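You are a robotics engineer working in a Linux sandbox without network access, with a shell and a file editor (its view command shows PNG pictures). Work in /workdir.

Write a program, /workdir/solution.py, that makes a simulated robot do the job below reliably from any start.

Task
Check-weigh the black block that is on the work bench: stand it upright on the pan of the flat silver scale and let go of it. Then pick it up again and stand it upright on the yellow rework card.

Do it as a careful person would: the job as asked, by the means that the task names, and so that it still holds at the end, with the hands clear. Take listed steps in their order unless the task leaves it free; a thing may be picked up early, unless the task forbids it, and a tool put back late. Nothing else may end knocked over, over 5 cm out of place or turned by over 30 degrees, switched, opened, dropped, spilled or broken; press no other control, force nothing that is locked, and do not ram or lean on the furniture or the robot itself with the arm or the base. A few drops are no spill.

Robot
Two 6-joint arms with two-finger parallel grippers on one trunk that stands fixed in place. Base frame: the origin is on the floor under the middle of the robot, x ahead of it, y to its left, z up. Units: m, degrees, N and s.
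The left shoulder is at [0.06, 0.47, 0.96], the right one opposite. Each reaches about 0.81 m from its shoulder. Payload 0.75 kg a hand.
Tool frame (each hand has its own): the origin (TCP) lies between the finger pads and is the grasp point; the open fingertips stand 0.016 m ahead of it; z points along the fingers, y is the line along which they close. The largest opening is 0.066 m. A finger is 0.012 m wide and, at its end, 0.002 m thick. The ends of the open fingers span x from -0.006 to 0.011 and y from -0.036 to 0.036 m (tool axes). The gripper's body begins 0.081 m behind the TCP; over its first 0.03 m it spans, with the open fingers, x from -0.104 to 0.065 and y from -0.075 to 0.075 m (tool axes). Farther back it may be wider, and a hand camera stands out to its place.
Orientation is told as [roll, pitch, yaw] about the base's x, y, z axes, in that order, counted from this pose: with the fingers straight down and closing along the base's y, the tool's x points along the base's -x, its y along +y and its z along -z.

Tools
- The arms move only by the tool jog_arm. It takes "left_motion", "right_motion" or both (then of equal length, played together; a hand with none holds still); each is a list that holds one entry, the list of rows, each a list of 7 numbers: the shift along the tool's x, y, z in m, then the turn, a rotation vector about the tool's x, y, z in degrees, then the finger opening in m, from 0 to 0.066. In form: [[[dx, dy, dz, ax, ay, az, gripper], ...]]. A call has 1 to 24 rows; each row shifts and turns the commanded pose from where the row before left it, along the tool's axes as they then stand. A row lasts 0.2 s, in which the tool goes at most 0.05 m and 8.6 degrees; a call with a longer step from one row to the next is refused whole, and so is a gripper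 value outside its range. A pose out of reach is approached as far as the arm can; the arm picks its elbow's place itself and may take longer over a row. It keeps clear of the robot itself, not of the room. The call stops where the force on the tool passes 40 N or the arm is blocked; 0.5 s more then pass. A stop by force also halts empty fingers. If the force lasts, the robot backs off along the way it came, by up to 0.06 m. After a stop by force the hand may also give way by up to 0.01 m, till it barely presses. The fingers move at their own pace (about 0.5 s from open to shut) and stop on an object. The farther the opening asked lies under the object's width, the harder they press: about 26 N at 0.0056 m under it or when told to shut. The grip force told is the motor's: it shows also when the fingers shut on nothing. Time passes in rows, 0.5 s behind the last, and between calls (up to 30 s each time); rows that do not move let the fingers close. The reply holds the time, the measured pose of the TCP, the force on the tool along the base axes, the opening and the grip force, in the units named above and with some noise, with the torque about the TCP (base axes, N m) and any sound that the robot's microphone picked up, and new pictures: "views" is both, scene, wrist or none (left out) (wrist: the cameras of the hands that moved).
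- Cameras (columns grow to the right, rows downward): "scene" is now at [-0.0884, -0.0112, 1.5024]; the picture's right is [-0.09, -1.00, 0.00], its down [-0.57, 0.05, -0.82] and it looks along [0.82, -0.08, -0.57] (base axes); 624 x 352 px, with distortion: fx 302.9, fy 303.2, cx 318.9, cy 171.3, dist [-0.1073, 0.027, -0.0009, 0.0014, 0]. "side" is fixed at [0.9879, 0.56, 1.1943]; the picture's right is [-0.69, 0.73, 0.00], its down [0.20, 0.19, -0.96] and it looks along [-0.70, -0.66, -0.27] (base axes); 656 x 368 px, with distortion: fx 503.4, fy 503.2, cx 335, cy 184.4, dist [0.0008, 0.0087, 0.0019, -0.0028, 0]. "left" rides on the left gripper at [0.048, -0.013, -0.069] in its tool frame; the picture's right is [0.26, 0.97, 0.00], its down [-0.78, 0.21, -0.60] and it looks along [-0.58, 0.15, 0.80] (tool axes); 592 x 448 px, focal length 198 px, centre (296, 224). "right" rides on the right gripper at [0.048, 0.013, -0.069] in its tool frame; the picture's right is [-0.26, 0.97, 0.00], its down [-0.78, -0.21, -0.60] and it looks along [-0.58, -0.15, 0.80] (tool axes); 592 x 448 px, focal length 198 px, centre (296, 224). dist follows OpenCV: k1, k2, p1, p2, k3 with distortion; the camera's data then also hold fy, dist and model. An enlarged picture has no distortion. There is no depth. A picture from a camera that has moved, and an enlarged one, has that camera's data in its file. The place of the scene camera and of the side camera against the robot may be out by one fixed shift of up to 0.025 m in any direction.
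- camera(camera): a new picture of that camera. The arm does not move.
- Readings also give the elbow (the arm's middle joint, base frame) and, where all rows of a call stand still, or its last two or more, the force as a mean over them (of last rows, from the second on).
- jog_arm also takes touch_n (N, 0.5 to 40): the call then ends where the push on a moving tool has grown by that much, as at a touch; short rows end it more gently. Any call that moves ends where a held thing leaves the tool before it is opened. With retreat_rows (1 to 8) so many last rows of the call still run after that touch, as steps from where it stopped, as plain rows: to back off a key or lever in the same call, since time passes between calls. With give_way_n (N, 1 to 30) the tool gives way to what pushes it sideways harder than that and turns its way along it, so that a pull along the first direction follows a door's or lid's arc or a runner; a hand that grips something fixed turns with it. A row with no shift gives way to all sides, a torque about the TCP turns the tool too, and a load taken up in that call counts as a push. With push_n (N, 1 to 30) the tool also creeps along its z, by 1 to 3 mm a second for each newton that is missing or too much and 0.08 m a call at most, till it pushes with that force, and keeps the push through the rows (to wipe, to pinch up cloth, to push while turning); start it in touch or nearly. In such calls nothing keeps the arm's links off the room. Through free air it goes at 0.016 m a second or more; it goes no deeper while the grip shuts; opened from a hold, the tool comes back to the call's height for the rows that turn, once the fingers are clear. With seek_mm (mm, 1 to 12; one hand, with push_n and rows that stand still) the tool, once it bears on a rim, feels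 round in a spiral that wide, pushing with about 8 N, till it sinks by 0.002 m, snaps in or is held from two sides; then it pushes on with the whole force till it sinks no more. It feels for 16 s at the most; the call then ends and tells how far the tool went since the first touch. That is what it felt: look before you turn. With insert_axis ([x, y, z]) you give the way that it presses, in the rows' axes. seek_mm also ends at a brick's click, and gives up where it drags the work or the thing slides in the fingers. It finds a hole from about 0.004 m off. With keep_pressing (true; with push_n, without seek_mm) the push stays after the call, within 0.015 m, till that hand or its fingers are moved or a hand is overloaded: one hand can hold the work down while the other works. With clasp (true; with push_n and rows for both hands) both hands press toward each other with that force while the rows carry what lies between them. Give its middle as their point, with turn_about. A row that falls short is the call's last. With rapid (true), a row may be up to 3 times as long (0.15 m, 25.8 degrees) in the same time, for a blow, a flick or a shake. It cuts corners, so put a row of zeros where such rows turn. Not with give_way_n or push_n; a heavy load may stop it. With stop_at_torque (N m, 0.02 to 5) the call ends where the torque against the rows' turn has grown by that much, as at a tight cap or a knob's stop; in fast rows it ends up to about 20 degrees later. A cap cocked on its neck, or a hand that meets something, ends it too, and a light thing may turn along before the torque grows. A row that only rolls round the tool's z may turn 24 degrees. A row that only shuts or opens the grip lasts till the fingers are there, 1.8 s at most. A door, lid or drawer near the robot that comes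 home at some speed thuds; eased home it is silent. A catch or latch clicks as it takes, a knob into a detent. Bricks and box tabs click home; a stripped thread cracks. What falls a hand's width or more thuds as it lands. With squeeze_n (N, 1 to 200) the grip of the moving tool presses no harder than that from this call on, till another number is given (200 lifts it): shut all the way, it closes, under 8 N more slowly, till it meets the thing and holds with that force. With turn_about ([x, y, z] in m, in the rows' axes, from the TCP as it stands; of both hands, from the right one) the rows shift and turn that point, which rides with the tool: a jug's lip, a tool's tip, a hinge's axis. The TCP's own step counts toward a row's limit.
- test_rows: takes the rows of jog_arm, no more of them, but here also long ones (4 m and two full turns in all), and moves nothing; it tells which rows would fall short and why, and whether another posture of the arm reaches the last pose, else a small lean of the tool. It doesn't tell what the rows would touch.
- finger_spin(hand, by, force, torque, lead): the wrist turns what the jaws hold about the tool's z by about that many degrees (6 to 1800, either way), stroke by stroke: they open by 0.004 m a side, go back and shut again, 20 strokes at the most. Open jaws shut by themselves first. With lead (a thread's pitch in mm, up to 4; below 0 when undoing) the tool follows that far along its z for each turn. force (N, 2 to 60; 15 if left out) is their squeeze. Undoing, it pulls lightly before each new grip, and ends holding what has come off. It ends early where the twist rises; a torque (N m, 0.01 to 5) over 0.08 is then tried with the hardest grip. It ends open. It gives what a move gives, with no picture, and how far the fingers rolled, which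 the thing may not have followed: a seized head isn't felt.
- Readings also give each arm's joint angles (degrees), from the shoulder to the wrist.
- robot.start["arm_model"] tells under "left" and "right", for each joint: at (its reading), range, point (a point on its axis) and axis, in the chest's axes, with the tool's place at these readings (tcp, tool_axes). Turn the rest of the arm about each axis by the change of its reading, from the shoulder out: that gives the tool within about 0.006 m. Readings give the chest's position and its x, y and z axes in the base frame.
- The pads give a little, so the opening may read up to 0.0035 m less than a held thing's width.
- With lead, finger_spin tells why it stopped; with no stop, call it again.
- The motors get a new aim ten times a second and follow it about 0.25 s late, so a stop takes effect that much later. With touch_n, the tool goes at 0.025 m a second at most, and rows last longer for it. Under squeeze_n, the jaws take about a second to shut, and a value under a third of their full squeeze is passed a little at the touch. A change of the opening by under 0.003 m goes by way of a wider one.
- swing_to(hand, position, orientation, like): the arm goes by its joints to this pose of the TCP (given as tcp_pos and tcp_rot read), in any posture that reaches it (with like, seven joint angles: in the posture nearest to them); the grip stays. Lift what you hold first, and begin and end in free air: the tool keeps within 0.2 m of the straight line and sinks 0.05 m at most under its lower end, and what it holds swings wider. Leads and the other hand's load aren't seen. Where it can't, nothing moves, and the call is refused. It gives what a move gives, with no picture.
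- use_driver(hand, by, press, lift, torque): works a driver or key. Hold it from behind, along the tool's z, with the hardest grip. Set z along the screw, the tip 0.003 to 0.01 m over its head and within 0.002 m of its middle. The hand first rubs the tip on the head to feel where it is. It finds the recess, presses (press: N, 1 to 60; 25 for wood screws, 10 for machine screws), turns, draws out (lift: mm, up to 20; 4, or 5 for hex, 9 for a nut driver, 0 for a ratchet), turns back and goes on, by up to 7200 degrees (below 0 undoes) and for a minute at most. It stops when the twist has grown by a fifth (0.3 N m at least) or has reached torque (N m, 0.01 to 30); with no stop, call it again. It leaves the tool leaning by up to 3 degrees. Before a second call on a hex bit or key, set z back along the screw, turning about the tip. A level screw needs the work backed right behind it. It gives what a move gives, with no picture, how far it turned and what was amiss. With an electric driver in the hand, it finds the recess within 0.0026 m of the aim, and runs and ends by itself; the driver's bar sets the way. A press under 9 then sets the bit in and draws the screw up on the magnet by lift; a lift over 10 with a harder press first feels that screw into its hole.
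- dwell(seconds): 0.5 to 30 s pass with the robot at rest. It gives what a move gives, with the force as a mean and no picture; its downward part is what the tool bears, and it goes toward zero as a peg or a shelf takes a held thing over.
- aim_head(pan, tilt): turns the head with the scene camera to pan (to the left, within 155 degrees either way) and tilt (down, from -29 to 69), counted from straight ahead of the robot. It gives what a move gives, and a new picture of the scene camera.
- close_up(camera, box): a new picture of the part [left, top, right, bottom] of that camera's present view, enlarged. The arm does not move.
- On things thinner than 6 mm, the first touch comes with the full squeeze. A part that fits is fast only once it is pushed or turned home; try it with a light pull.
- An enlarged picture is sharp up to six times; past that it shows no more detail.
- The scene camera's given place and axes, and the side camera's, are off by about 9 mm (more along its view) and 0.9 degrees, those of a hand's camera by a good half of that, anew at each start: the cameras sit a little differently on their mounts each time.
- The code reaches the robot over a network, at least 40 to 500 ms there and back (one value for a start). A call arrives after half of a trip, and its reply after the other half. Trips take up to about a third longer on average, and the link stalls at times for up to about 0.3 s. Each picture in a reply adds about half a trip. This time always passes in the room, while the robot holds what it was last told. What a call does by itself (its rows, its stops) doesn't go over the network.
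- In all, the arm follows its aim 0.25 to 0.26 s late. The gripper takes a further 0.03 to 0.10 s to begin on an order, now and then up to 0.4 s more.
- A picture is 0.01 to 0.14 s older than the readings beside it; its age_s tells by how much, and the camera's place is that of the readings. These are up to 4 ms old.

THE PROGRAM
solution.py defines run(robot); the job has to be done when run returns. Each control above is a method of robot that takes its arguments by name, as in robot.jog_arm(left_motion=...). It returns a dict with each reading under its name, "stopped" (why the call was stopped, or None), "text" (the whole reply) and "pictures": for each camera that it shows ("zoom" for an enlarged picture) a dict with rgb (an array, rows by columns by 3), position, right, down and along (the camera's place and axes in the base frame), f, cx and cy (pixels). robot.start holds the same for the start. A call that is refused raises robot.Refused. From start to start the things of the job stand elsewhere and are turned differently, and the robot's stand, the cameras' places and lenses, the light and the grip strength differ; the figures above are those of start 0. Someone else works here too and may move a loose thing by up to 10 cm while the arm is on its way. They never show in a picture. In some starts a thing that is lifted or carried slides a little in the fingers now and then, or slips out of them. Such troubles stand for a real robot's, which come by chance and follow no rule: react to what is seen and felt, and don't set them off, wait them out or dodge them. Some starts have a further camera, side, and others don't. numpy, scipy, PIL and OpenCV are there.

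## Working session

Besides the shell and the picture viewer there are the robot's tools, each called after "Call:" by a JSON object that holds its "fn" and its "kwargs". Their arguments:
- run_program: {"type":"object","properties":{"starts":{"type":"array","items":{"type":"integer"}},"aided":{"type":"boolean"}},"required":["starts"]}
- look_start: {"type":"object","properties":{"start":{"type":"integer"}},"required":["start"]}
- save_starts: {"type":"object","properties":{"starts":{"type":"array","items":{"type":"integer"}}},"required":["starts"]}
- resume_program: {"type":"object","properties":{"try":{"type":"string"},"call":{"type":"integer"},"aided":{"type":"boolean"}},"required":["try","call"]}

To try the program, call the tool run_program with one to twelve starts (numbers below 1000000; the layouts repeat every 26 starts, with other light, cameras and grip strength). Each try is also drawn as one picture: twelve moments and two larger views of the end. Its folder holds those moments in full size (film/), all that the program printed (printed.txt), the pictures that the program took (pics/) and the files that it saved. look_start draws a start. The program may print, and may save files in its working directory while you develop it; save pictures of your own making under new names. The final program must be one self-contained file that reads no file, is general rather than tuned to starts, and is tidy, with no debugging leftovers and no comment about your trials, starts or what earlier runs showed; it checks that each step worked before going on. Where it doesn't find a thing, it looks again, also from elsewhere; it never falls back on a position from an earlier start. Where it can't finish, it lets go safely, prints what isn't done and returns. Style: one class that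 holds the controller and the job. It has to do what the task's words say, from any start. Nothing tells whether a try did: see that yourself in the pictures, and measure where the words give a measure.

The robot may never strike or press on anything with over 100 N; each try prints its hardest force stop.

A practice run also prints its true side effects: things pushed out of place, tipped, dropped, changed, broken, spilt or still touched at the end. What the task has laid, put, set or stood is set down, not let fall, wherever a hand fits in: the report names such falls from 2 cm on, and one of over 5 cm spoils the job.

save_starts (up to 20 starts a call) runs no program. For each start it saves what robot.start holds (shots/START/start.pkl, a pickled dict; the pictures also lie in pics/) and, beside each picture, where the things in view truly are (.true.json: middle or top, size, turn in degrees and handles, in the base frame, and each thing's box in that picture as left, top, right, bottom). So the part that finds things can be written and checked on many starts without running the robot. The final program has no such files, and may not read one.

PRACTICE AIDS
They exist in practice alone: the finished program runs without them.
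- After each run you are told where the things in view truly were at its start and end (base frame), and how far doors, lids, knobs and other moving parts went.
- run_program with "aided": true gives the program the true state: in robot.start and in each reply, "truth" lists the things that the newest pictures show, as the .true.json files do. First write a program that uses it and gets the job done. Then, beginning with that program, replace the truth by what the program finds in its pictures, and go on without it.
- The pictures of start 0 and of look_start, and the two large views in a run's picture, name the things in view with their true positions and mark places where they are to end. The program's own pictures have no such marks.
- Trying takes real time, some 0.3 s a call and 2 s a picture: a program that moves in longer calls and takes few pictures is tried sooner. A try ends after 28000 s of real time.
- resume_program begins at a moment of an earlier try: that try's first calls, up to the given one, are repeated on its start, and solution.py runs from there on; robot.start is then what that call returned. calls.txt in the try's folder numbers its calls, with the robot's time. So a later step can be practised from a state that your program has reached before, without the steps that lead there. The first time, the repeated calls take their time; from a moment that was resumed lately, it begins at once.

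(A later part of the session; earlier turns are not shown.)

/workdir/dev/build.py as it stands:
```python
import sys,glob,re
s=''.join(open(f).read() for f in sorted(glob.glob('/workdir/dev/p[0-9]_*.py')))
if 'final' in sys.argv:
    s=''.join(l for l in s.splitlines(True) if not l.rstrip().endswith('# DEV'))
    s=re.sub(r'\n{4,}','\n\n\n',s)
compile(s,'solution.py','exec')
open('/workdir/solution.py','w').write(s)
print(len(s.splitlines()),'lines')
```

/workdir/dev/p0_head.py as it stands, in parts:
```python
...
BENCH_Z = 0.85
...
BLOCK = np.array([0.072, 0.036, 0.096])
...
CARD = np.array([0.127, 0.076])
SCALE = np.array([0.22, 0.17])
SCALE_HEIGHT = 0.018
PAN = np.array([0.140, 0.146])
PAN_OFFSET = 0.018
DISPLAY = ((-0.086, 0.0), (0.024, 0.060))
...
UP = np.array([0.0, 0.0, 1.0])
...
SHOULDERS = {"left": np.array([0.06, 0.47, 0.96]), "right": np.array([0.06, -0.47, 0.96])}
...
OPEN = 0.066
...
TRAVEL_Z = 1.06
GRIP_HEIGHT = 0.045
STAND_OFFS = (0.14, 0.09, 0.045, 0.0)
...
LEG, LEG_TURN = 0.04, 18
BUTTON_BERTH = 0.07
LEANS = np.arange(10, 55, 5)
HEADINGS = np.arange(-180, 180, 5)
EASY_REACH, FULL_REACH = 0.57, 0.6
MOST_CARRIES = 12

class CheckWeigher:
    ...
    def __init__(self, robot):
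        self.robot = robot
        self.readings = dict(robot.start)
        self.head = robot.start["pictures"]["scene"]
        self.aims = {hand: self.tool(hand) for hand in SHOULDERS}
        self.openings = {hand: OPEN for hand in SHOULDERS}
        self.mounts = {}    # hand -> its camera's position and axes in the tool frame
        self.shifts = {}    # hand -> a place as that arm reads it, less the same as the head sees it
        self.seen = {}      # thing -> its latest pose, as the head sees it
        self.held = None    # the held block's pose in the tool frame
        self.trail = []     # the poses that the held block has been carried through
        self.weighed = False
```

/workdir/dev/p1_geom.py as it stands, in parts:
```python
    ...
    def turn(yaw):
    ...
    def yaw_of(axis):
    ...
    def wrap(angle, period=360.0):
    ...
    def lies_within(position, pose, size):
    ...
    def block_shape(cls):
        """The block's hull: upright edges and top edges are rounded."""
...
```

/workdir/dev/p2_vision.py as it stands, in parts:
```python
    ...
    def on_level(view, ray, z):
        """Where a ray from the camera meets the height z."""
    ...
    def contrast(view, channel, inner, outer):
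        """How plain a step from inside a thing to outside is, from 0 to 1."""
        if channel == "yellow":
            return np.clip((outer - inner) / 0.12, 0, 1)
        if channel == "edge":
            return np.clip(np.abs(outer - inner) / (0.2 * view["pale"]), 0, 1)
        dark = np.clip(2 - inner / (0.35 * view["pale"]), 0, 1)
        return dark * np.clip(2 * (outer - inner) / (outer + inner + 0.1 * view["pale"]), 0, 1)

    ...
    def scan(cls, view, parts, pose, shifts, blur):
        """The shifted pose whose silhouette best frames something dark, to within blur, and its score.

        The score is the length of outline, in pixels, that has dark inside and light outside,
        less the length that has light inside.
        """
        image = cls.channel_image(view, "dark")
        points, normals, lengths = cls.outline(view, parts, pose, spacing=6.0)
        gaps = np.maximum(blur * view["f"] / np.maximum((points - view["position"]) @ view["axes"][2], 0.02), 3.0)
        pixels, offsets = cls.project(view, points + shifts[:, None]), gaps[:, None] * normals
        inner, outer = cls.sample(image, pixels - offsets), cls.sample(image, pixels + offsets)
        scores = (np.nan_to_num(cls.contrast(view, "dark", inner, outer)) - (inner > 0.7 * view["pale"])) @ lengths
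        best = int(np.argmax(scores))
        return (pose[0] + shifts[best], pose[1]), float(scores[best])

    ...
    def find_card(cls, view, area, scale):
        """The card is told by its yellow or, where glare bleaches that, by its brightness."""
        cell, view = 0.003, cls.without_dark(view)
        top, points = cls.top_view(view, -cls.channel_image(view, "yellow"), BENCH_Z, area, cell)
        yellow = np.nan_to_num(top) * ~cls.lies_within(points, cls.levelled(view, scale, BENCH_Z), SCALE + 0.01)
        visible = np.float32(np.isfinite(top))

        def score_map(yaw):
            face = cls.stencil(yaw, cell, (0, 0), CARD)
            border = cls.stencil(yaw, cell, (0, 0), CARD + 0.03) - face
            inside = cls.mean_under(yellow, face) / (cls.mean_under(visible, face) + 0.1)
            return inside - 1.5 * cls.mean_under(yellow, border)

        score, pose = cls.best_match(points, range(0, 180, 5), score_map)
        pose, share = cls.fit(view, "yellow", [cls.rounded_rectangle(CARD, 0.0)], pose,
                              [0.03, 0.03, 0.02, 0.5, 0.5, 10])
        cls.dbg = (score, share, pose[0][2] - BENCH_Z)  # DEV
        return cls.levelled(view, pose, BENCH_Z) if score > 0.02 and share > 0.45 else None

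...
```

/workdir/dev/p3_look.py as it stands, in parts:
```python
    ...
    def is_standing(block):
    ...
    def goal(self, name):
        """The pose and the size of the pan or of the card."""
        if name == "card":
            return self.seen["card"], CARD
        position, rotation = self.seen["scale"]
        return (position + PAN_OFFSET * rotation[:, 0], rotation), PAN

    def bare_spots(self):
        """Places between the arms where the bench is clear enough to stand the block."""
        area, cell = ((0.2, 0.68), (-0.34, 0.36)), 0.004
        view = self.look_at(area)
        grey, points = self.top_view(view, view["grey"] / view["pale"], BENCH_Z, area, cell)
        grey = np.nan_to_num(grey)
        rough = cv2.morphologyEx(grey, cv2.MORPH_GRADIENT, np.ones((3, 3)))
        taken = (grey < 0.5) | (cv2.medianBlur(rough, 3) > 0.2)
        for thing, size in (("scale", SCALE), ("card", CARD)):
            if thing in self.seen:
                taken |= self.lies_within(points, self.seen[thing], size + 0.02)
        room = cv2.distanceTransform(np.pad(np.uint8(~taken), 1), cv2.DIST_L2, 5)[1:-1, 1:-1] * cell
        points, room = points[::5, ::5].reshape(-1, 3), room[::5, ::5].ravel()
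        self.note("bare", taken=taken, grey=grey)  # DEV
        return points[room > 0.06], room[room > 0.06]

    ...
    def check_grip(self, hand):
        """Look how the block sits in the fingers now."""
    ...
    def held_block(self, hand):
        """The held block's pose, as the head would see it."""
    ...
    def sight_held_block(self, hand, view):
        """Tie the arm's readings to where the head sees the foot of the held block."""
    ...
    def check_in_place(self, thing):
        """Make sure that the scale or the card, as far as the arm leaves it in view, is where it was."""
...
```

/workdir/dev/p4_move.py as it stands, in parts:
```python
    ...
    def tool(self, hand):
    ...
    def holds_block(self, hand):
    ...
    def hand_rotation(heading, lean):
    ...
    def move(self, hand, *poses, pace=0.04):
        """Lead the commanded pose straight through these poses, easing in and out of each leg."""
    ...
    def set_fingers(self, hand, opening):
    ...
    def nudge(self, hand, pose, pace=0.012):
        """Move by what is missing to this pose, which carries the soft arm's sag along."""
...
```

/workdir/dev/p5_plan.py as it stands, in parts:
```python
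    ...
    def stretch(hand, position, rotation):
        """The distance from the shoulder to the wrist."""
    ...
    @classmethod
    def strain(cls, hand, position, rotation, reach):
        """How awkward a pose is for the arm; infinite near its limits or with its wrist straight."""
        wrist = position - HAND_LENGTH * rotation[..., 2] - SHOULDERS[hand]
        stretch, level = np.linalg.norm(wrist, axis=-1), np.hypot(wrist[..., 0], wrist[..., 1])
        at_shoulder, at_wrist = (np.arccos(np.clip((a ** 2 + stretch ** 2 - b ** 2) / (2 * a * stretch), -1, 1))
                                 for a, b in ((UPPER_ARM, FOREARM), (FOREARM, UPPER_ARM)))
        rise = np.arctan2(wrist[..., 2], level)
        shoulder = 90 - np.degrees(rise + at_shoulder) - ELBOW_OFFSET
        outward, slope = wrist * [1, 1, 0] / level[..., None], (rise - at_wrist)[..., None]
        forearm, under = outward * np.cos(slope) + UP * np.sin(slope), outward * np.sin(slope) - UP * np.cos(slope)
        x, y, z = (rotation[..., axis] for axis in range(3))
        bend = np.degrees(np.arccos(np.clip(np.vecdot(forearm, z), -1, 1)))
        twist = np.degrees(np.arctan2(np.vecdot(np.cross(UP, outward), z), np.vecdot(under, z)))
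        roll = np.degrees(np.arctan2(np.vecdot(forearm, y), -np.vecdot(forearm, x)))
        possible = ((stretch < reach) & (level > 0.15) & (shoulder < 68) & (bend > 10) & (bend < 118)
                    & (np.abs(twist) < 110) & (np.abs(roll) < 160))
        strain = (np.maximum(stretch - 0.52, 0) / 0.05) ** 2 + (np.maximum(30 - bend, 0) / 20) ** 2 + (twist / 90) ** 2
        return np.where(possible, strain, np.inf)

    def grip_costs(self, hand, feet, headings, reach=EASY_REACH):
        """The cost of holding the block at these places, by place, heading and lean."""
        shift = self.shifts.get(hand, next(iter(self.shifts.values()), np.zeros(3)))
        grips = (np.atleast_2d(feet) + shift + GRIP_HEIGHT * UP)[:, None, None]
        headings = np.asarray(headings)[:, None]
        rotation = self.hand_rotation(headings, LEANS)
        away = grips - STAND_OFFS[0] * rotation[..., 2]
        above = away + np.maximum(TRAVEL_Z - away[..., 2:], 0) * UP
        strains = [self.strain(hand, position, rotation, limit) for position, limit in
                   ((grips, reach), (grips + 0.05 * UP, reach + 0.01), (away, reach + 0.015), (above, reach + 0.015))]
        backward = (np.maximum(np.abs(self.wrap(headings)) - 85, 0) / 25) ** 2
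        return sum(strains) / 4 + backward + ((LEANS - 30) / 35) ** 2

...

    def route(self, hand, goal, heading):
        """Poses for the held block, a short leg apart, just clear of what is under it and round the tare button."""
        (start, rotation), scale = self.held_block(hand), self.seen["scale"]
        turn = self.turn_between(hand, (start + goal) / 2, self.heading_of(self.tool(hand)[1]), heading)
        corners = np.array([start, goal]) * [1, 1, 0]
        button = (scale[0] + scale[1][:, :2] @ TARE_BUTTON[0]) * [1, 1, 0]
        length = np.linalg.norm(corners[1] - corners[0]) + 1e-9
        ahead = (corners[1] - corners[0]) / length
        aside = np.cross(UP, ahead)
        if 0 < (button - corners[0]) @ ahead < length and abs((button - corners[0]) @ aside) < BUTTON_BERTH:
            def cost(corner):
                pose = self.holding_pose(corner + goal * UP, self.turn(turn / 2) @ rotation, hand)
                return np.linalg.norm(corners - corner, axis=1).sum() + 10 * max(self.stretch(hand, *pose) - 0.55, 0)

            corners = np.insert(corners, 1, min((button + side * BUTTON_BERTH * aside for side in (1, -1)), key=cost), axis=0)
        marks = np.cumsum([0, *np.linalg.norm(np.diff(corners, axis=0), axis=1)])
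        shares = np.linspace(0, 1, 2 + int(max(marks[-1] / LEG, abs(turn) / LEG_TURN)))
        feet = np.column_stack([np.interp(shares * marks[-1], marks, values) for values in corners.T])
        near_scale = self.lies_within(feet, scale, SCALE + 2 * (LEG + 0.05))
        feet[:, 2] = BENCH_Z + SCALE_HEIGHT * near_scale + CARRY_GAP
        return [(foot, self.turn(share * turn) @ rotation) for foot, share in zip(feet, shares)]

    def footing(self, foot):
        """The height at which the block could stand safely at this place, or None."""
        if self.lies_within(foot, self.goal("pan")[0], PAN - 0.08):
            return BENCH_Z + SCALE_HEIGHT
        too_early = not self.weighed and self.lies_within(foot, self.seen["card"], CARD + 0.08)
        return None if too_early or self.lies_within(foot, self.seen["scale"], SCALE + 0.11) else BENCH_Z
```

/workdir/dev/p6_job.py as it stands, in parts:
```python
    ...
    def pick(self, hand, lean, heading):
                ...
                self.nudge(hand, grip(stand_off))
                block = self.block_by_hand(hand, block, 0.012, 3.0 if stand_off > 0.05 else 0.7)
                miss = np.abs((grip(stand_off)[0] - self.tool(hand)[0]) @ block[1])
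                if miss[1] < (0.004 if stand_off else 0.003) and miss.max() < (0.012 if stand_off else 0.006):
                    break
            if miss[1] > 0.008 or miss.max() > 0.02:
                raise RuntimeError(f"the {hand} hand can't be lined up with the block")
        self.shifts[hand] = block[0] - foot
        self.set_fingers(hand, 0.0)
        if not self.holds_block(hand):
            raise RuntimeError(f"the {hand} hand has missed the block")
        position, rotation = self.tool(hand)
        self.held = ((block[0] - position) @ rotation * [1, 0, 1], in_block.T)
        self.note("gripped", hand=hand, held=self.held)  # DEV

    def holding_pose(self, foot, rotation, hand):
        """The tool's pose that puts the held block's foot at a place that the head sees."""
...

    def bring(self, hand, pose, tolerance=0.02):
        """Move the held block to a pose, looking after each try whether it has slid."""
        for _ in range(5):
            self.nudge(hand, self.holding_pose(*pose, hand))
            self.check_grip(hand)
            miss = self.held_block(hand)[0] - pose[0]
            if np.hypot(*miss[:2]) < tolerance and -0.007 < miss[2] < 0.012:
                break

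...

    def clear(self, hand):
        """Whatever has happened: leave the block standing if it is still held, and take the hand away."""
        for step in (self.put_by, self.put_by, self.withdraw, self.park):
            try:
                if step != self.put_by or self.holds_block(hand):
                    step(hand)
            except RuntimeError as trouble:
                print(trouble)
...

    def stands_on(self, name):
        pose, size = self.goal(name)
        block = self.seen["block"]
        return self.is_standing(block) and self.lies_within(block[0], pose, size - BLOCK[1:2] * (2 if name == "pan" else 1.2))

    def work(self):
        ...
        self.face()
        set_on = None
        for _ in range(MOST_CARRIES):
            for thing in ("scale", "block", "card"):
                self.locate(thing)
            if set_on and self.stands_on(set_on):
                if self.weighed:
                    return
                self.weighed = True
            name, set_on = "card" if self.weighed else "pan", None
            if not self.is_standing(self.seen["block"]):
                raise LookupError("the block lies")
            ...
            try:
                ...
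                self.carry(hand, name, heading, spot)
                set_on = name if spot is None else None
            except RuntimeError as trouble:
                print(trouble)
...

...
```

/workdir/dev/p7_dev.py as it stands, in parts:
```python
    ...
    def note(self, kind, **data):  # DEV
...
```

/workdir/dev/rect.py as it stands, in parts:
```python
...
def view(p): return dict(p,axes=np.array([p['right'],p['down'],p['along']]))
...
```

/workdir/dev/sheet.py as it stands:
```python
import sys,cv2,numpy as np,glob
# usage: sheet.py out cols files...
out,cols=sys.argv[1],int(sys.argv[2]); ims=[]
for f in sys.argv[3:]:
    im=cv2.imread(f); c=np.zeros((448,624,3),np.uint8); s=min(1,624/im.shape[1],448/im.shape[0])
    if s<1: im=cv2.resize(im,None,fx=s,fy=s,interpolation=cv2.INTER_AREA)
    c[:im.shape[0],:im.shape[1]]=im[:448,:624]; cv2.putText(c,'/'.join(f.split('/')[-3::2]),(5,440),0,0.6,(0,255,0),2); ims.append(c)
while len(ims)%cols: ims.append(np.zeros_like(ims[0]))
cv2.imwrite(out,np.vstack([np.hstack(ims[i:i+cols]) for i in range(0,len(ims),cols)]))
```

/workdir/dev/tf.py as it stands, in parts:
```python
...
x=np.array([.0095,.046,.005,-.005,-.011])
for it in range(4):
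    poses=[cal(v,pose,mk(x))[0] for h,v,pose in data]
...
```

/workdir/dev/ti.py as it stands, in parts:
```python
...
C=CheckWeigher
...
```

View /workdir/dev/s.png

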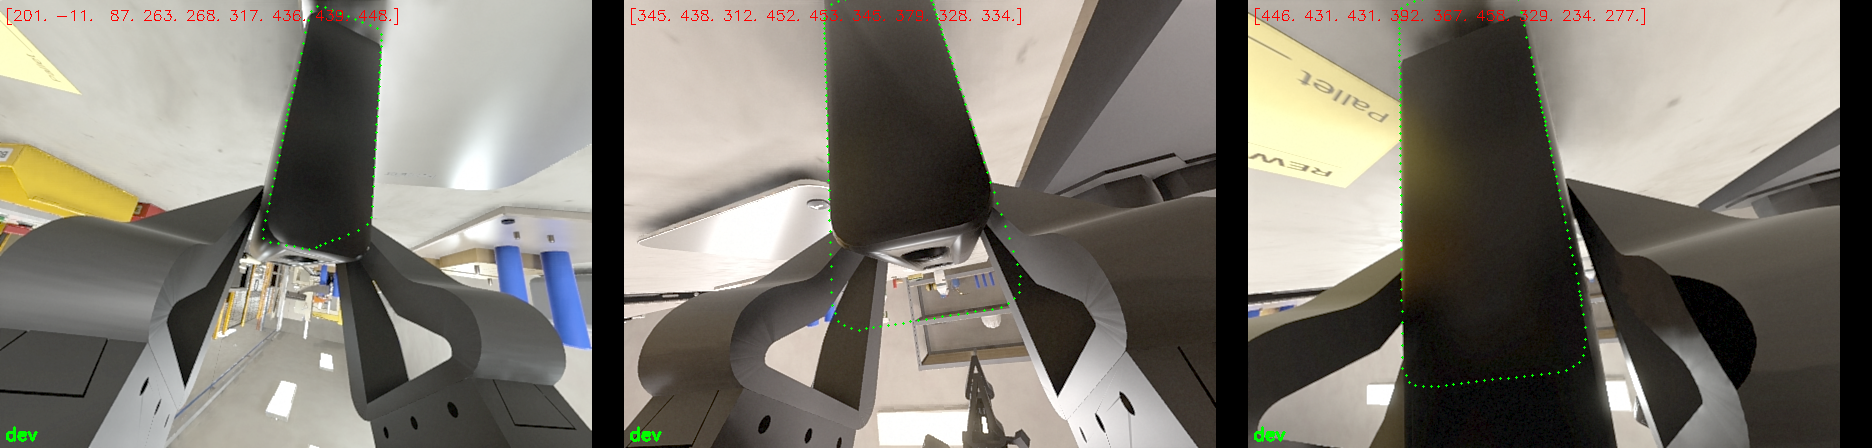

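```bash
cd /workdir && python3 - <<'E'
def sub(f,a,b):
    s=open(f).read(); assert s.count(a)==1,(f,a,s.count(a)); open(f,'w').write(s.replace(a,b))
V='dev/p2_vision.py'
sub(V,'''        scores = (np.nan_to_num(cls.contrast(view, "dark", inner, outer)) - (inner > 0.7 * view["pale"])) @ lengths
''','''        light, blank = np.clip(inner / (0.3 * view["pale"]) - 1, 0, 1), np.abs(outer - inner) < 0.025 * view["pale"]
        scores = np.nan_to_num(cls.contrast(view, "dark", inner, outer) - np.maximum(light, 0.6 * blank)) @ lengths
''')
sub(V,'''        less the length that has light inside.''','''        less the length that has light inside or no edge at all.''')
sub(V,'score > 0.02 and share > 0.45','score > 0.01 and share > 0.6')
E
python3 dev/build.py; rm -f dev/o_*; python3 dev/ti.py runs/008_start? | grep -v '^  | 0/-\?[0-9]\( 0/-\?[0-9]\)* *$' | cut -c1-260; cat dev/tp.py; sed -n 1,60p dev/kin.py | grep -n 'def \|truth' 
```

```text
914 lines
runs/008_start2 
  cal 0.62; 
  | 0/0 0/0 0/-0 0/1 49/37!89 49/38!91 41/37 41/36 41/37 41/37 
  | 0/-0 0/1 0/0 0/1 8/7 8/8 8/8 8/7 8/8
runs/008_start5 
  cal 0.66; cal 0.64; 81: 0.36->0.76 d2 j4; 98: 0.48->0.73 d2 j3; 115: 0.44->0.73 d1 j3; 132: 0.46->0.81 d1 j4; 151: 0.35->0.76 d2 j4; 168: 0.39->0.74 d1 j4; 185: 0.39->0.69 d2 j4; 202: 0.38->0.75 d3 j4; 219: 0.38->0.74 d2 j4; 238: 0.38->0.75 d1 j4; 
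  | 0/-1 0/-0 0/-0 0/-2 6/4 6/2 21/30!39 21/31!41 21/30!43 21/30!45 21/30!47 21/31!49 
  | 0/0 -8/17!261 -12/39!263 -10/55!265 -10/56!267 -10/55!269 -10/55!271
runs/008_start7 
  cal 0.64; cal 0.57; 197: 0.37->0.90 d3 j3; 
  | 14/15 14/14 14/14 14/14 14/13 14/14 14/13 14/12 14/12 14/12 14/11 14/12 14/11 
  | 0/1 0/-0 0/-1 0/0 0/-0 25/27 25/27 25/26 25/27 25/27 25/28 
runs/008_start8 
  cal 0.64; 
  | 0/3 0/2 0/4 0/5 0/7 0/11!39 0/11!41 0/12!43 0/12!45 0/12!47 0/12!49 0/11!52 
  | 0/0 38/26!185 38/35 38/34 38/35 38/34 
import sys,pickle,time,numpy as np
sys.path.insert(0,'/workdir')
from solution import *
from kin import truth
C=CheckWeigher
class R: start=pickle.load(open('/workdir/shots/0/start.pkl','rb'))
for s in range(26):
    T=truth(s); c=C(R); b=T['black block']
    c.seen={'block':(np.array(b['centre'])-[0,0,.048],C.turn(b['yaw'])),'scale':(np.array(T['parts scale']['centre'])+[0,0,.009],C.turn(0)),'card':(np.array(T['rework card']['centre']),C.turn(T['rework card']['yaw']))}
    def bare():
        P=C.grid(np.arange(T['parts scale']['centre'][0]-.19,.6,.02),np.arange(-.28,.3,.02),[.85])
        room=np.min([np.linalg.norm(np.maximum(np.abs((P-c.seen[t][0])@c.seen[t][1])[:,:2]-z/2-.01,0),axis=1) for t,z in (('scale',SCALE),('card',CARD))],axis=0)
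        return P[room>.06],room[room>.06]
    c.bare_spots=bare; out=f'{s:2d} '; t=time.time()
    for name in ('pan','card'):
        for k in range(3):
            h,l,g,hd,spot=c.plan(name); foot=c.goal(name)[0][0] if spot is None else spot
            c.seen['block']=(foot,C.turn(hd)); n=c.log[-1][1]
            out+=f"{h[0]} L{l} {C.wrap(g):.0f}>{hd} {name if spot is None else spot[:2].round(2)} c{n['cost']:.1f}{'!' if n['reach']>EASY_REACH else ''} | "
            if spot is None: break
    print(out,'askew %.0f'%abs(C.wrap(hd-T['rework card']['yaw'],180)),'%.1fs'%(time.time()-t))
4:def rot_from_reading(rpy): return Rot.from_euler('xyz',rpy,degrees=True).as_matrix()@R0
5:def tool_rot(head,lean): return Rot.from_euler('ZY',[head,-lean],degrees=True).as_matrix()@R0
8:def ik(hand,p,R):
22:def truth(s):
33:    def ok(h,xy,z,head,lean,dm=0.585):
38:        T=truth(s); b=T['black block']; p=T['parts scale pan']['top']; c=T['rework card']['centre']
41:            def rng(l): return f'{min(l):2d}-{max(l):2d}' if l else '  -  '
45:            def anyh(xy,z): return [l for l in leans if any(ok(h,xy,z,hd,l) and ok(h,xy,z+.03,hd,l) for hd in range(-180,180,5))]
```

```bash
cd /workdir && python3 dev/an.py 1 runs/008_start5 | sed -n '/^25[0-9] gripped/,/^272/p' | cut -c1-220 | sed 's/\[0\.[0-9]*\(, [01]\.[0-9]*\)\{8\}\]//'; python3 dev/sheet.py dev/s.png 3 dev/o_008_start5_26{1,3,5}.png
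```

```text
256 gripped left [17.6  0.  37.9] B [0.329, 0.119, 0.898] -94.0 t0
257 stays scale sh 0.79 [0. 0. 0.] False
259 in_hand   tcp in block [-0.5 -0.8 41.3] rot [-0.1 -0.2  0.1] tool [0.323, 0.121, 0.89] B [0.326, 0.123, 0.899] -95.0 t2 foot 0
261 in_hand CHG  tcp in block [ 2.7 -0.7 60. ] rot [-0.3 -0.2  1. ] tool [0.327, 0.115, 0.906] B [0.33, 0.121, 0.899] -94.0 t0 foot 0
263 in_hand CHG  tcp in block [ 4.1 -0.4 82.5] rot [-0.2  0.9  0.3] tool [0.329, 0.113, 0.928] B [0.331, 0.121, 0.898] -94.0 t0 foot 0
265 in_hand CHG  tcp in block [  5.9   0.1 101.5] rot [  0.1 -10.7   0.2] tool [0.325, 0.114, 0.945] B [0.328, 0.122, 0.899] -95.0 t0 foot 1
267 in_hand CHG  tcp in block [ 5.3 -0.2 99.3] rot [ 0.3 11.  -0.3] tool [0.326, 0.108, 0.985] B [0.329, 0.125, 0.939] -95.0 t9 foot 36
267 trouble {'text': 'the block has slid in the left hand'}  B [0.329, 0.125, 0.939] -95.0 t9
269 in_hand CHG  tcp in block [ 5.6 -0.3 97.5] rot [ 0.1 -3.2 -0.2] tool [0.324, 0.109, 0.951] B [0.327, 0.118, 0.906] -95.0 t1 foot 7
271 in_hand   tcp in block [ 5.7 -0.3 97.5] rot [ 0.  -0.2 -0.2] tool [0.326, 0.114, 0.952] B [0.328, 0.125, 0.907] -95.0 t3 foot 7
272 lower dz 9.5 lag -19.4 0 [4.5, -2.6, -5.2]
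```

View /workdir/dev/s.png

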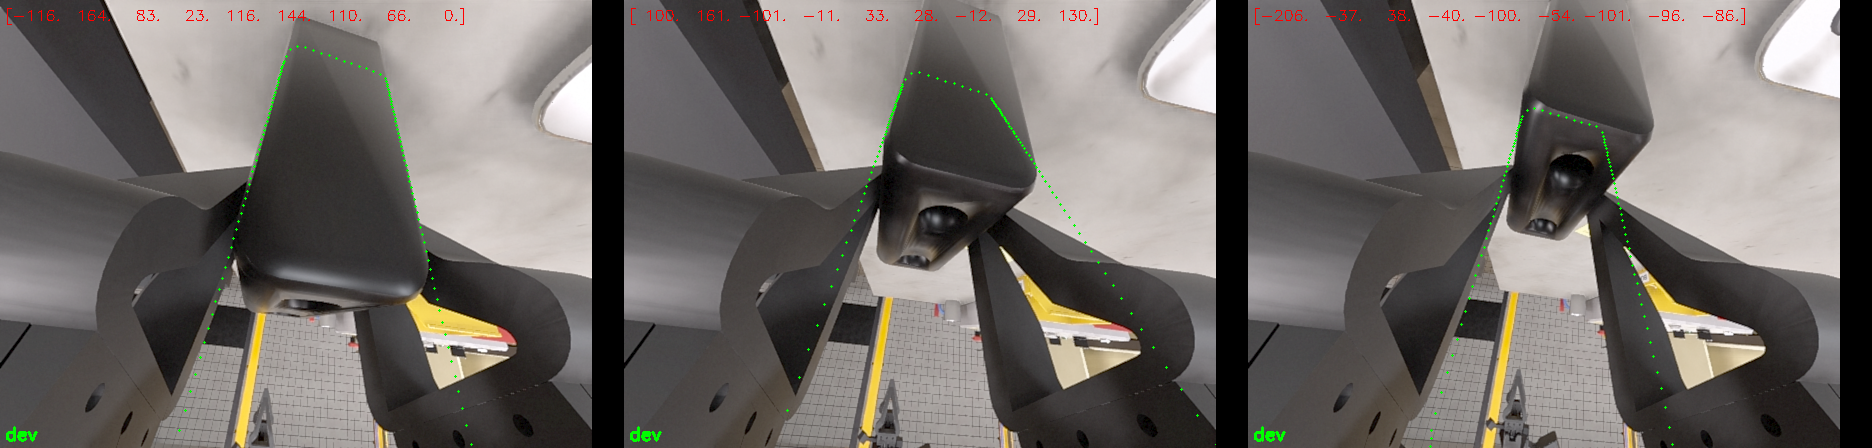

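```bash
cd /workdir && python3 - <<'E'
def sub(f,a,b):
    s=open(f).read(); assert s.count(a)==1,(f,a,s.count(a)); open(f,'w').write(s.replace(a,b))
V='dev/p2_vision.py'
sub(V,'np.clip(inner / (0.3 * view["pale"]) - 1, 0, 1)','np.clip(5 * inner / view["pale"] - 2.8, 0, 1)')
sub(V,'dark = np.clip(2 - inner / (0.35 * view["pale"]), 0, 1)','dark = np.clip(2.5 - inner / (0.3 * view["pale"]), 0, 1)')
H='dev/p0_head.py'
sub(H,'LEANS = np.arange(10, 55, 5)','LEANS = np.arange(10, 60, 5)')
sub(H,'EASY_REACH, FULL_REACH = 0.57, 0.6','EASY_REACH, FULL_REACH = 0.5, 0.6')
P='dev/p5_plan.py'
s=open(P).read()
a=s.index('    def grip_costs('); b=s.index('    def route(')
s=s[:a]+'''    def grip_costs(self, hand, feet, headings):
        """The cost of holding the block at these places, by place, heading and lean."""
        shift = self.shifts.get(hand, next(iter(self.shifts.values()), np.zeros(3)))
        grips = (np.atleast_2d(feet) + shift + GRIP_HEIGHT * UP)[:, None, None]
        headings = np.asarray(headings)[:, None]
        rotation = self.hand_rotation(headings, LEANS)
        away = grips - STAND_OFFS[0] * rotation[..., 2]
        above = away + np.maximum(TRAVEL_Z - away[..., 2:], 0) * UP
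        strain = sum(weight * self.strain(hand, position, rotation) for position, weight in
                     ((grips, 0.4), (grips + 0.05 * UP, 0.4), (away, 0.1), (above, 0.1)))
        backward = (np.maximum(np.abs(self.wrap(headings)) - 85, 0) / 25) ** 2
        return strain + backward + ((LEANS - 30) / 35) ** 2

    def plan(self, name):
        """The next carry toward a goal: straight there, or to a bare spot where a better grip is to be had.

        Returns the hand, its lean, its headings at both ends, and the bare spot or None.
        """
        (foot, rotation), ((goal, goal_rotation), _) = self.seen["block"], self.goal(name)
        grips = self.yaw_of(rotation[:, 0]) + np.array([0, 180])
        askew = np.abs(self.wrap(HEADINGS - self.yaw_of(goal_rotation[:, 0]), 180))[:, None]
        askew = 1.5 * np.minimum(askew / 45, 1) ** 2 * (name == "card")
        picks = {hand: self.grip_costs(hand, foot, grips)[0] for hand in SHOULDERS}
        places = {hand: self.grip_costs(hand, goal, HEADINGS)[0] + askew for hand in SHOULDERS}
        options = []
        for hand in SHOULDERS:
            costs = picks[hand][:, None] + places[hand]
            grip, heading, lean = np.unravel_index(np.argmin(costs), costs.shape)
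            options.append((costs.min(), (hand, LEANS[lean], grips[grip], HEADINGS[heading], None)))
        if min(cost for cost, _ in options) > EXTRA_CARRY:
            spots, room = self.bare_spots()
            rests = {hand: self.grip_costs(hand, spots, HEADINGS) for hand in SHOULDERS}
            onward = np.min([(rests[hand] + places[hand].min(axis=0)).min(axis=2) for hand in SHOULDERS], axis=0)
            onward = np.minimum(onward, np.roll(onward, len(HEADINGS) // 2, axis=1))
            onward += (EXTRA_CARRY + (np.maximum(0.1 - room, 0) / 0.04) ** 2 + 2 * np.linalg.norm(spots - foot, axis=1))[:, None]
            for hand in SHOULDERS if len(spots) else ():
                costs = picks[hand][:, None, None] + rests[hand] + onward[..., None]
                grip, spot, heading, lean = np.unravel_index(np.argmin(costs), costs.shape)
                options.append((costs.min(), (hand, LEANS[lean], grips[grip], HEADINGS[heading], spots[spot])))
        cost, carry = min(options, key=lambda option: option[0])
        self.note("plan", name=name, cost=cost, carry=carry)  # DEV
        if not np.isfinite(cost):
            raise LookupError(f"no arm can bring the block to the {name}")
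        return carry

'''+s[b:]
open(P,'w').write(s)
sub(P,'def strain(cls, hand, position, rotation, reach):','def strain(cls, hand, position, rotation):')
sub(P,'(stretch < reach)','(stretch < FULL_REACH - 0.01)')
sub(P,'(np.maximum(stretch - 0.52, 0) / 0.05) ** 2','(np.maximum(stretch - EASY_REACH, 0) / 0.04) ** 3')
sub(H,'MOST_CARRIES = 12','EXTRA_CARRY = 1.2\nMOST_CARRIES = 16')
L='dev/p3_look.py'
sub(L,'''        for thing, size in (("scale", SCALE), ("card", CARD)):
            if thing in self.seen:
                taken |=''','''        foot, rotation = self.seen["block"]
        behind = np.array([self.on_level(view, corner - view["position"], BENCH_Z)
                           for corner in foot + self.block_shape() @ rotation.T])
        outline = cv2.convexHull(np.int32((behind - points[0, 0])[:, 1::-1] / cell))
        taken &= cv2.dilate(cv2.fillPoly(np.zeros(taken.shape, np.uint8), [outline], 1), np.ones((7, 7))) == 0
        for thing, size in (("scale", SCALE), ("card", CARD)):
            taken |=''')
J='dev/p6_job.py'
s=open(J).read()
a=s.index('    def bring('); b=s.index('    def clear(')
s=s[:a]+'''    def needs_new_grip(self, hand):
        """Whether the block has slid far in the fingers and could be stood down where it is."""
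        along, _, height = -self.held[0] @ self.held[1]
        return (height > BLOCK[2] - 0.03 or abs(along) > 0.02) and bool(self.footing(self.held_block(hand)[0]))

    def bring(self, hand, pose, tolerance=0.02):
        """Move the held block to a pose, looking after each try whether it has slid."""
        for _ in range(5):
            self.nudge(hand, self.holding_pose(*pose, hand))
            self.check_grip(hand)
            miss = self.held_block(hand)[0] - pose[0]
            if self.needs_new_grip(hand) or (np.hypot(*miss[:2]) < tolerance and -0.007 < miss[2] < 0.012):
                return

    def carry(self, hand, name, heading, spot):
        """Take the gripped block to its goal, or to a bare spot, and stand it there."""
        def advance(pose, tolerance):
            self.bring(hand, pose, tolerance)
            if self.needs_new_grip(hand):
                raise RuntimeError(f"the block has slid in the {hand} hand")

        foot = self.goal(name)[0][0] if spot is None else spot
        self.trail = [self.held_block(hand)]
        self.check_in_place("scale")
        for pose in self.route(hand, foot, heading):
            advance(pose, 0.02)
            self.trail.append(pose)
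        rotation = self.trail[-1][1]
        for _ in range(3 if spot is None else 0):
            advance((foot + 0.015 * UP, rotation), 0.005)
            self.sight_held_block(hand, self.check_in_place("card" if name == "card" else "scale"))
            if np.hypot(*(self.held_block(hand)[0] - foot)[:2]) < 0.007:
                break
        self.set_down(hand, (foot, rotation))

    def set_down(self, hand, block):
        """Go down in short steps till the block stands, so that the arm stalls or feels it, and let go."""
        position = self.holding_pose(*block, hand)[0]
        aim, aimed = self.aims[hand]
        stalled, least = 0, np.inf
        for _ in range(30):
            before = self.tool(hand)[0]
            correction = np.clip(position - before, -0.004, 0.004) * [0.6, 0.6, 0] * (before[2] > position[2] + 0.004)
            aim = aim + correction - 0.005 * UP
            self.move(hand, (aim, aimed), pace=0.005)
            height, push = self.tool(hand)[0][2], self.readings[f"{hand}_ft_force"][2]
            stalled = stalled + 1 if before[2] - height < 0.0015 and height > aim[2] + 0.004 else 0
            least = min(least, max(push, 4.0))
            self.note("lower", dz=height - position[2], lag=height - aim[2], stalled=stalled, f=self.readings[f"{hand}_ft_force"])  # DEV
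            if (stalled >= (2 if height < position[2] + 0.008 else 4) or push > min(least + 12, 26)
                    or height < position[2] - 0.025):
                break
        self.move(hand, (aim + 0.006 * UP, aimed), pace=0.005)
        self.let_go = self.holds_block(hand)
        self.set_fingers(hand, OPEN)
        self.seen["block"] = block
        self.note("released")  # DEV

    def put_by(self, hand):
        """Stand the held block down, going back along its trail as far as is needed for a safe footing."""
        while self.trail and not self.footing(self.held_block(hand)[0]):
            self.bring(hand, self.trail.pop())
        foot, rotation = self.held_block(hand)
        self.set_down(hand, (np.array([*foot[:2], self.footing(foot) or foot[2]]), rotation))

'''+s[b:]
s=s.replace('''        set_on = None
        for _ in range(MOST_CARRIES):''','''        for _ in range(MOST_CARRIES):''')
s=s.replace('''            if set_on and self.stands_on(set_on):
                if self.weighed:
                    return
                self.weighed = True
            name, set_on = "card" if self.weighed else "pan", None
''','''            if self.let_go and self.weighed and self.stands_on("card"):
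                return
            self.weighed |= self.let_go and self.stands_on("pan")
            name = "card" if self.weighed else "pan"
''').replace('''                set_on = name if spot is None else None
''','')
s=s.replace('''        self.set_fingers(hand, 0.0)
''','''        self.let_go = False
        self.set_fingers(hand, 0.0)
''')
s=s.replace('''        pose, size = self.goal(name)
        block = self.seen["block"]
        return self.is_standing(block) and self.lies_within(block[0], pose, size - BLOCK[1:2] * (2 if name == "pan" else 1.2))''','''        block, (pose, room) = self.seen["block"], self.goal(name)
        return self.is_standing(block) and bool(self.lies_within(block[0], pose, room))''')
open(J,'w').write(s)
sub(H,'''        self.weighed = False
''','''        self.let_go = False  # the block was last set down on purpose, not lost
        self.weighed = False
''')
sub(L,'''        """The pose and the size of the pan or of the card."""
        if name == "card":
            return self.seen["card"], CARD''','''        """The pose of the pan or of the card, and the patch there in which the block's middle may stand."""
        if name == "card":
            return self.seen["card"], CARD_ROOM''')
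sub(L,'rotation), PAN\n','rotation), PAN_ROOM\n')
sub(H,'PAN = np.array([0.140, 0.146])\n','')
sub(H,'BUTTON_BERTH = 0.07\n','BUTTON_BERTH = 0.07\nPAN_ROOM, CARD_ROOM = (0.06, 0.07), (0.036, 0.026)\n')
sub(P,'self.lies_within(foot, self.goal("pan")[0], PAN - 0.08)','self.lies_within(foot, *self.goal("pan"))')
s=open('dev/tp.py').read()
s=s.replace("""c.seen['block']=(foot,C.turn(hd)); n=c.log[-1][1]""","""st=[C.stretch(h,f+[0,0,.045],C.hand_rotation(x,l)) for f,x in((c.seen['block'][0],g),(foot,hd))]; c.seen['block']=(foot,C.turn(hd)); n=c.log[-1][1]""").replace("""c{n['cost']:.1f}{'!' if n['reach']>EASY_REACH else ''}""","""s{max(st)*1000:.0f}""").replace('range(3)','range(4)').replace(",'%.1fs'%(time.time()-t)","")
open('dev/tp.py','w').write(s)
E
python3 dev/build.py; rm -f dev/o_*; python3 dev/ti.py runs/008_start? | grep -v '^  | 0/-\?[0-9]\( 0/-\?[0-9]\)* *$' | cut -c1-160; cd dev; python3 tp.py
```

```text
916 lines
runs/008_start2 
  cal 0.62; 
  | 0/0 0/0 0/-0 0/1 49/37!89 42/38 42/37 42/36 42/37 42/37 
  | 0/-0 0/1 0/0 0/1 8/7 8/8 8/8 8/7 8/8
runs/008_start5 
  cal 0.66; cal 0.64; 81: 0.36->0.76 d2 j4; 98: 0.48->0.73 d2 j3; 115: 0.44->0.73 d1 j3; 132: 0.46->0.81 d1 j4; 151: 0.35->0.76 d2 j4; 168: 0.39->0.74 d1 j4; 18
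  | 0/-1 0/-0 0/-0 0/-2 6/4 6/2 21/30!39 21/31!41 21/30!43 21/30!45 21/30!47 21/31!49 
  | 0/0 18/17 41/39 57/55 57/56 57/55 57/55
runs/008_start7 
  cal 0.64; cal 0.57; 197: 0.37->0.90 d3 j3; 
  | 14/15 14/14 14/14 14/14 14/13 14/14 14/13 14/12 14/12 14/12 14/11 14/12 14/11 
  | 0/1 0/-0 0/-1 0/0 0/-0 25/27 25/27 25/26 25/27 25/27 25/28 
runs/008_start8 
  cal 0.64; 
  | 0/3 0/2 0/4 0/5 0/7 0/11!39 0/11!41 0/12!43 0/12!45 0/12!47 0/12!49 0/11!52 
  | 0/0 38/26!185 38/35 38/34 38/35 38/34 
 0 l L30 -38>-25 pan s493 | l L40 -25>-60 card s520 |  askew 22
 1 l L30 -59>-30 pan s487 | l L30 -30>-90 [0.36 0.  ] s488 | r L50 90>40 card s536 |  askew 3
 2 l L25 22>-20 pan s450 | l L35 -20>-35 card s521 |  askew 17
 3 l L45 -98>-20 pan s526 | l L35 -20>-90 [ 0.34 -0.04] s500 | r L30 90>-10 card s501 |  askew 12
 4 l L35 -25>-35 pan s496 | l L35 -35>-90 [ 0.34 -0.04] s496 | r L30 90>30 card s446 |  askew 3
 5 r L30 23>90 [0.33 0.04] s502 | l L30 -90>-25 pan s452 | l L25 -25>-90 [0.33 0.06] s469 | r L35 90>0 card s505 |  askew 21
 6 r L30 60>90 [ 0.34 -0.02] s461 | l L30 -90>-25 pan s492 | l L30 -25>-90 [0.4  0.02] s500 | r L50 90>25 card s536 |  askew 21
 7 l L30 -91>-25 pan s502 | l L30 -25>-90 [0.39 0.04] s502 | r L45 90>70 card s517 |  askew 30
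 8 r L25 39>90 [ 0.29 -0.08] s410 | l L35 -90>-40 pan s502 | l L35 -40>-90 [ 0.29 -0.08] s502 | r L45 90>50 card s520 |  askew 15
 9 l L25 -14>-15 pan s453 | l L30 -15>-20 card s499 |  askew 6
10 l L35 8>-35 pan s515 | l L30 -35>-90 [0.34 0.  ] s499 | r L25 90>0 card s490 |  askew 3
11 r L25 39>95 [ 0.34 -0.08] s436 | l L40 -85>-40 pan s509 | l L40 -40>-85 [ 0.34 -0.08] s509 | r L30 95>25 card s503 |  askew 0
12 l L20 58>-25 pan s501 | l L30 -25>-90 [0.34 0.02] s467 | r L30 90>45 card s492 |  askew 2
13 l L50 -69>-55 pan s539 | l L40 -55>-85 [ 0.38 -0.04] s520 | r L55 95>25 card s538 |  askew 3
14 l L35 -45>-30 pan s499 | l L30 -30>-90 [0.36 0.  ] s488 | r L30 90>80 card s496 |  askew 7
15 l L25 -94>-35 pan s429 | l L30 -35>-90 [ 0.35 -0.02] s498 | r L45 90>40 card s523 |  askew 71
16 r L25 61>90 [ 0.34 -0.08] s430 | l L40 -90>-40 pan s514 | l L40 -40>-90 [ 0.34 -0.08] s514 | r L30 90>80 card s508 |  askew 15
17 l L25 -18>-15 pan s453 | l L40 -15>-30 card s552 |  askew 12
18 l L15 80>-20 pan s444 | l L30 -20>-40 card s476 |  askew 2
19 l L40 -14>-50 pan s529 | l L30 -50>-90 [0.37 0.  ] s495 | r L35 90>30 card s508 |  askew 4
20 l L35 -85>-35 pan s511 | l L35 -35>-90 [ 0.34 -0.06] s511 | r L40 90>70 card s518 |  askew 25
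21 r L25 -13>90 [ 0.34 -0.04] s460 | l L35 -90>-35 pan s496 | l L35 -35>-90 [ 0.34 -0.04] s496 | r L30 90>70 card s495 |  askew 1
22 l L45 -23>35 pan s527 | l L30 35>-90 [0.39 0.02] s493 | r L40 90>35 card s525 |  askew 70
23 r L30 83>90 [0.36 0.  ] s499 | l L30 -90>-25 pan s488 | l L30 -25>20 [0.34 0.1 ] s458 | l L50 20>-35 card s539 |  askew 19
24 r L25 106>90 [ 0.39 -0.04] s492 | l L40 -90>-35 pan s521 | l L40 -35>-85 [ 0.39 -0.04] s521 | r L50 95>50 card s539 |  askew 30
25 l L25 -17>-30 pan s486 | l L30 -30>-90 [0.4  0.02] s500 | r L50 90>45 card s534 |  askew 3
```

```bash
cd /workdir; ls; ls dev runs | head -80; wc -l solution.py dev/p*.py
```

```text
dev
pics
runs
shots
solution.py
start0
dev:
an.py
build.py
col.py
kin.py
m0.png
m1.png
m2.png
mont.py
o_008_start2_89.png
o_008_start5_39.png
o_008_start5_41.png
o_008_start5_43.png
o_008_start5_45.png
o_008_start5_47.png
o_008_start5_49.png
o_008_start8_185.png
o_008_start8_39.png
o_008_start8_41.png
o_008_start8_43.png
o_008_start8_45.png
o_008_start8_47.png
o_008_start8_49.png
o_008_start8_52.png
ov.py
p0_head.py
p1_geom.py
p2_vision.py
p3_look.py
p4_move.py
p5_plan.py
p6_job.py
p7_dev.py
p8_run.py
rect.py
s.png
s2.png
sheet.py
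summ.py
t2.py
tc.py
tf.py
th.py
ti.py
tips.py
tl.py
tm.py
tp.py
tv.py
xhead.py

runs:
003_start0
004_start1
004_start10
004_start11
004_start12
004_start2
004_start3
004_start4
004_start5
004_start6
004_start7
004_start8
004_start9
005_start1
005_start21
006_start0
007_start1
007_start2
007_start3
007_start4
007_start5
007_start6
007_start7
007_start8
008_start2
008_start5
008_start7
008_start8
   916 solution.py
    70 dev/p0_head.py
    38 dev/p1_geom.py
   261 dev/p2_vision.py
   192 dev/p3_look.py
    89 dev/p4_move.py
   101 dev/p5_plan.py
   148 dev/p6_job.py
    10 dev/p7_dev.py
     7 dev/p8_run.py
  1832 total
```

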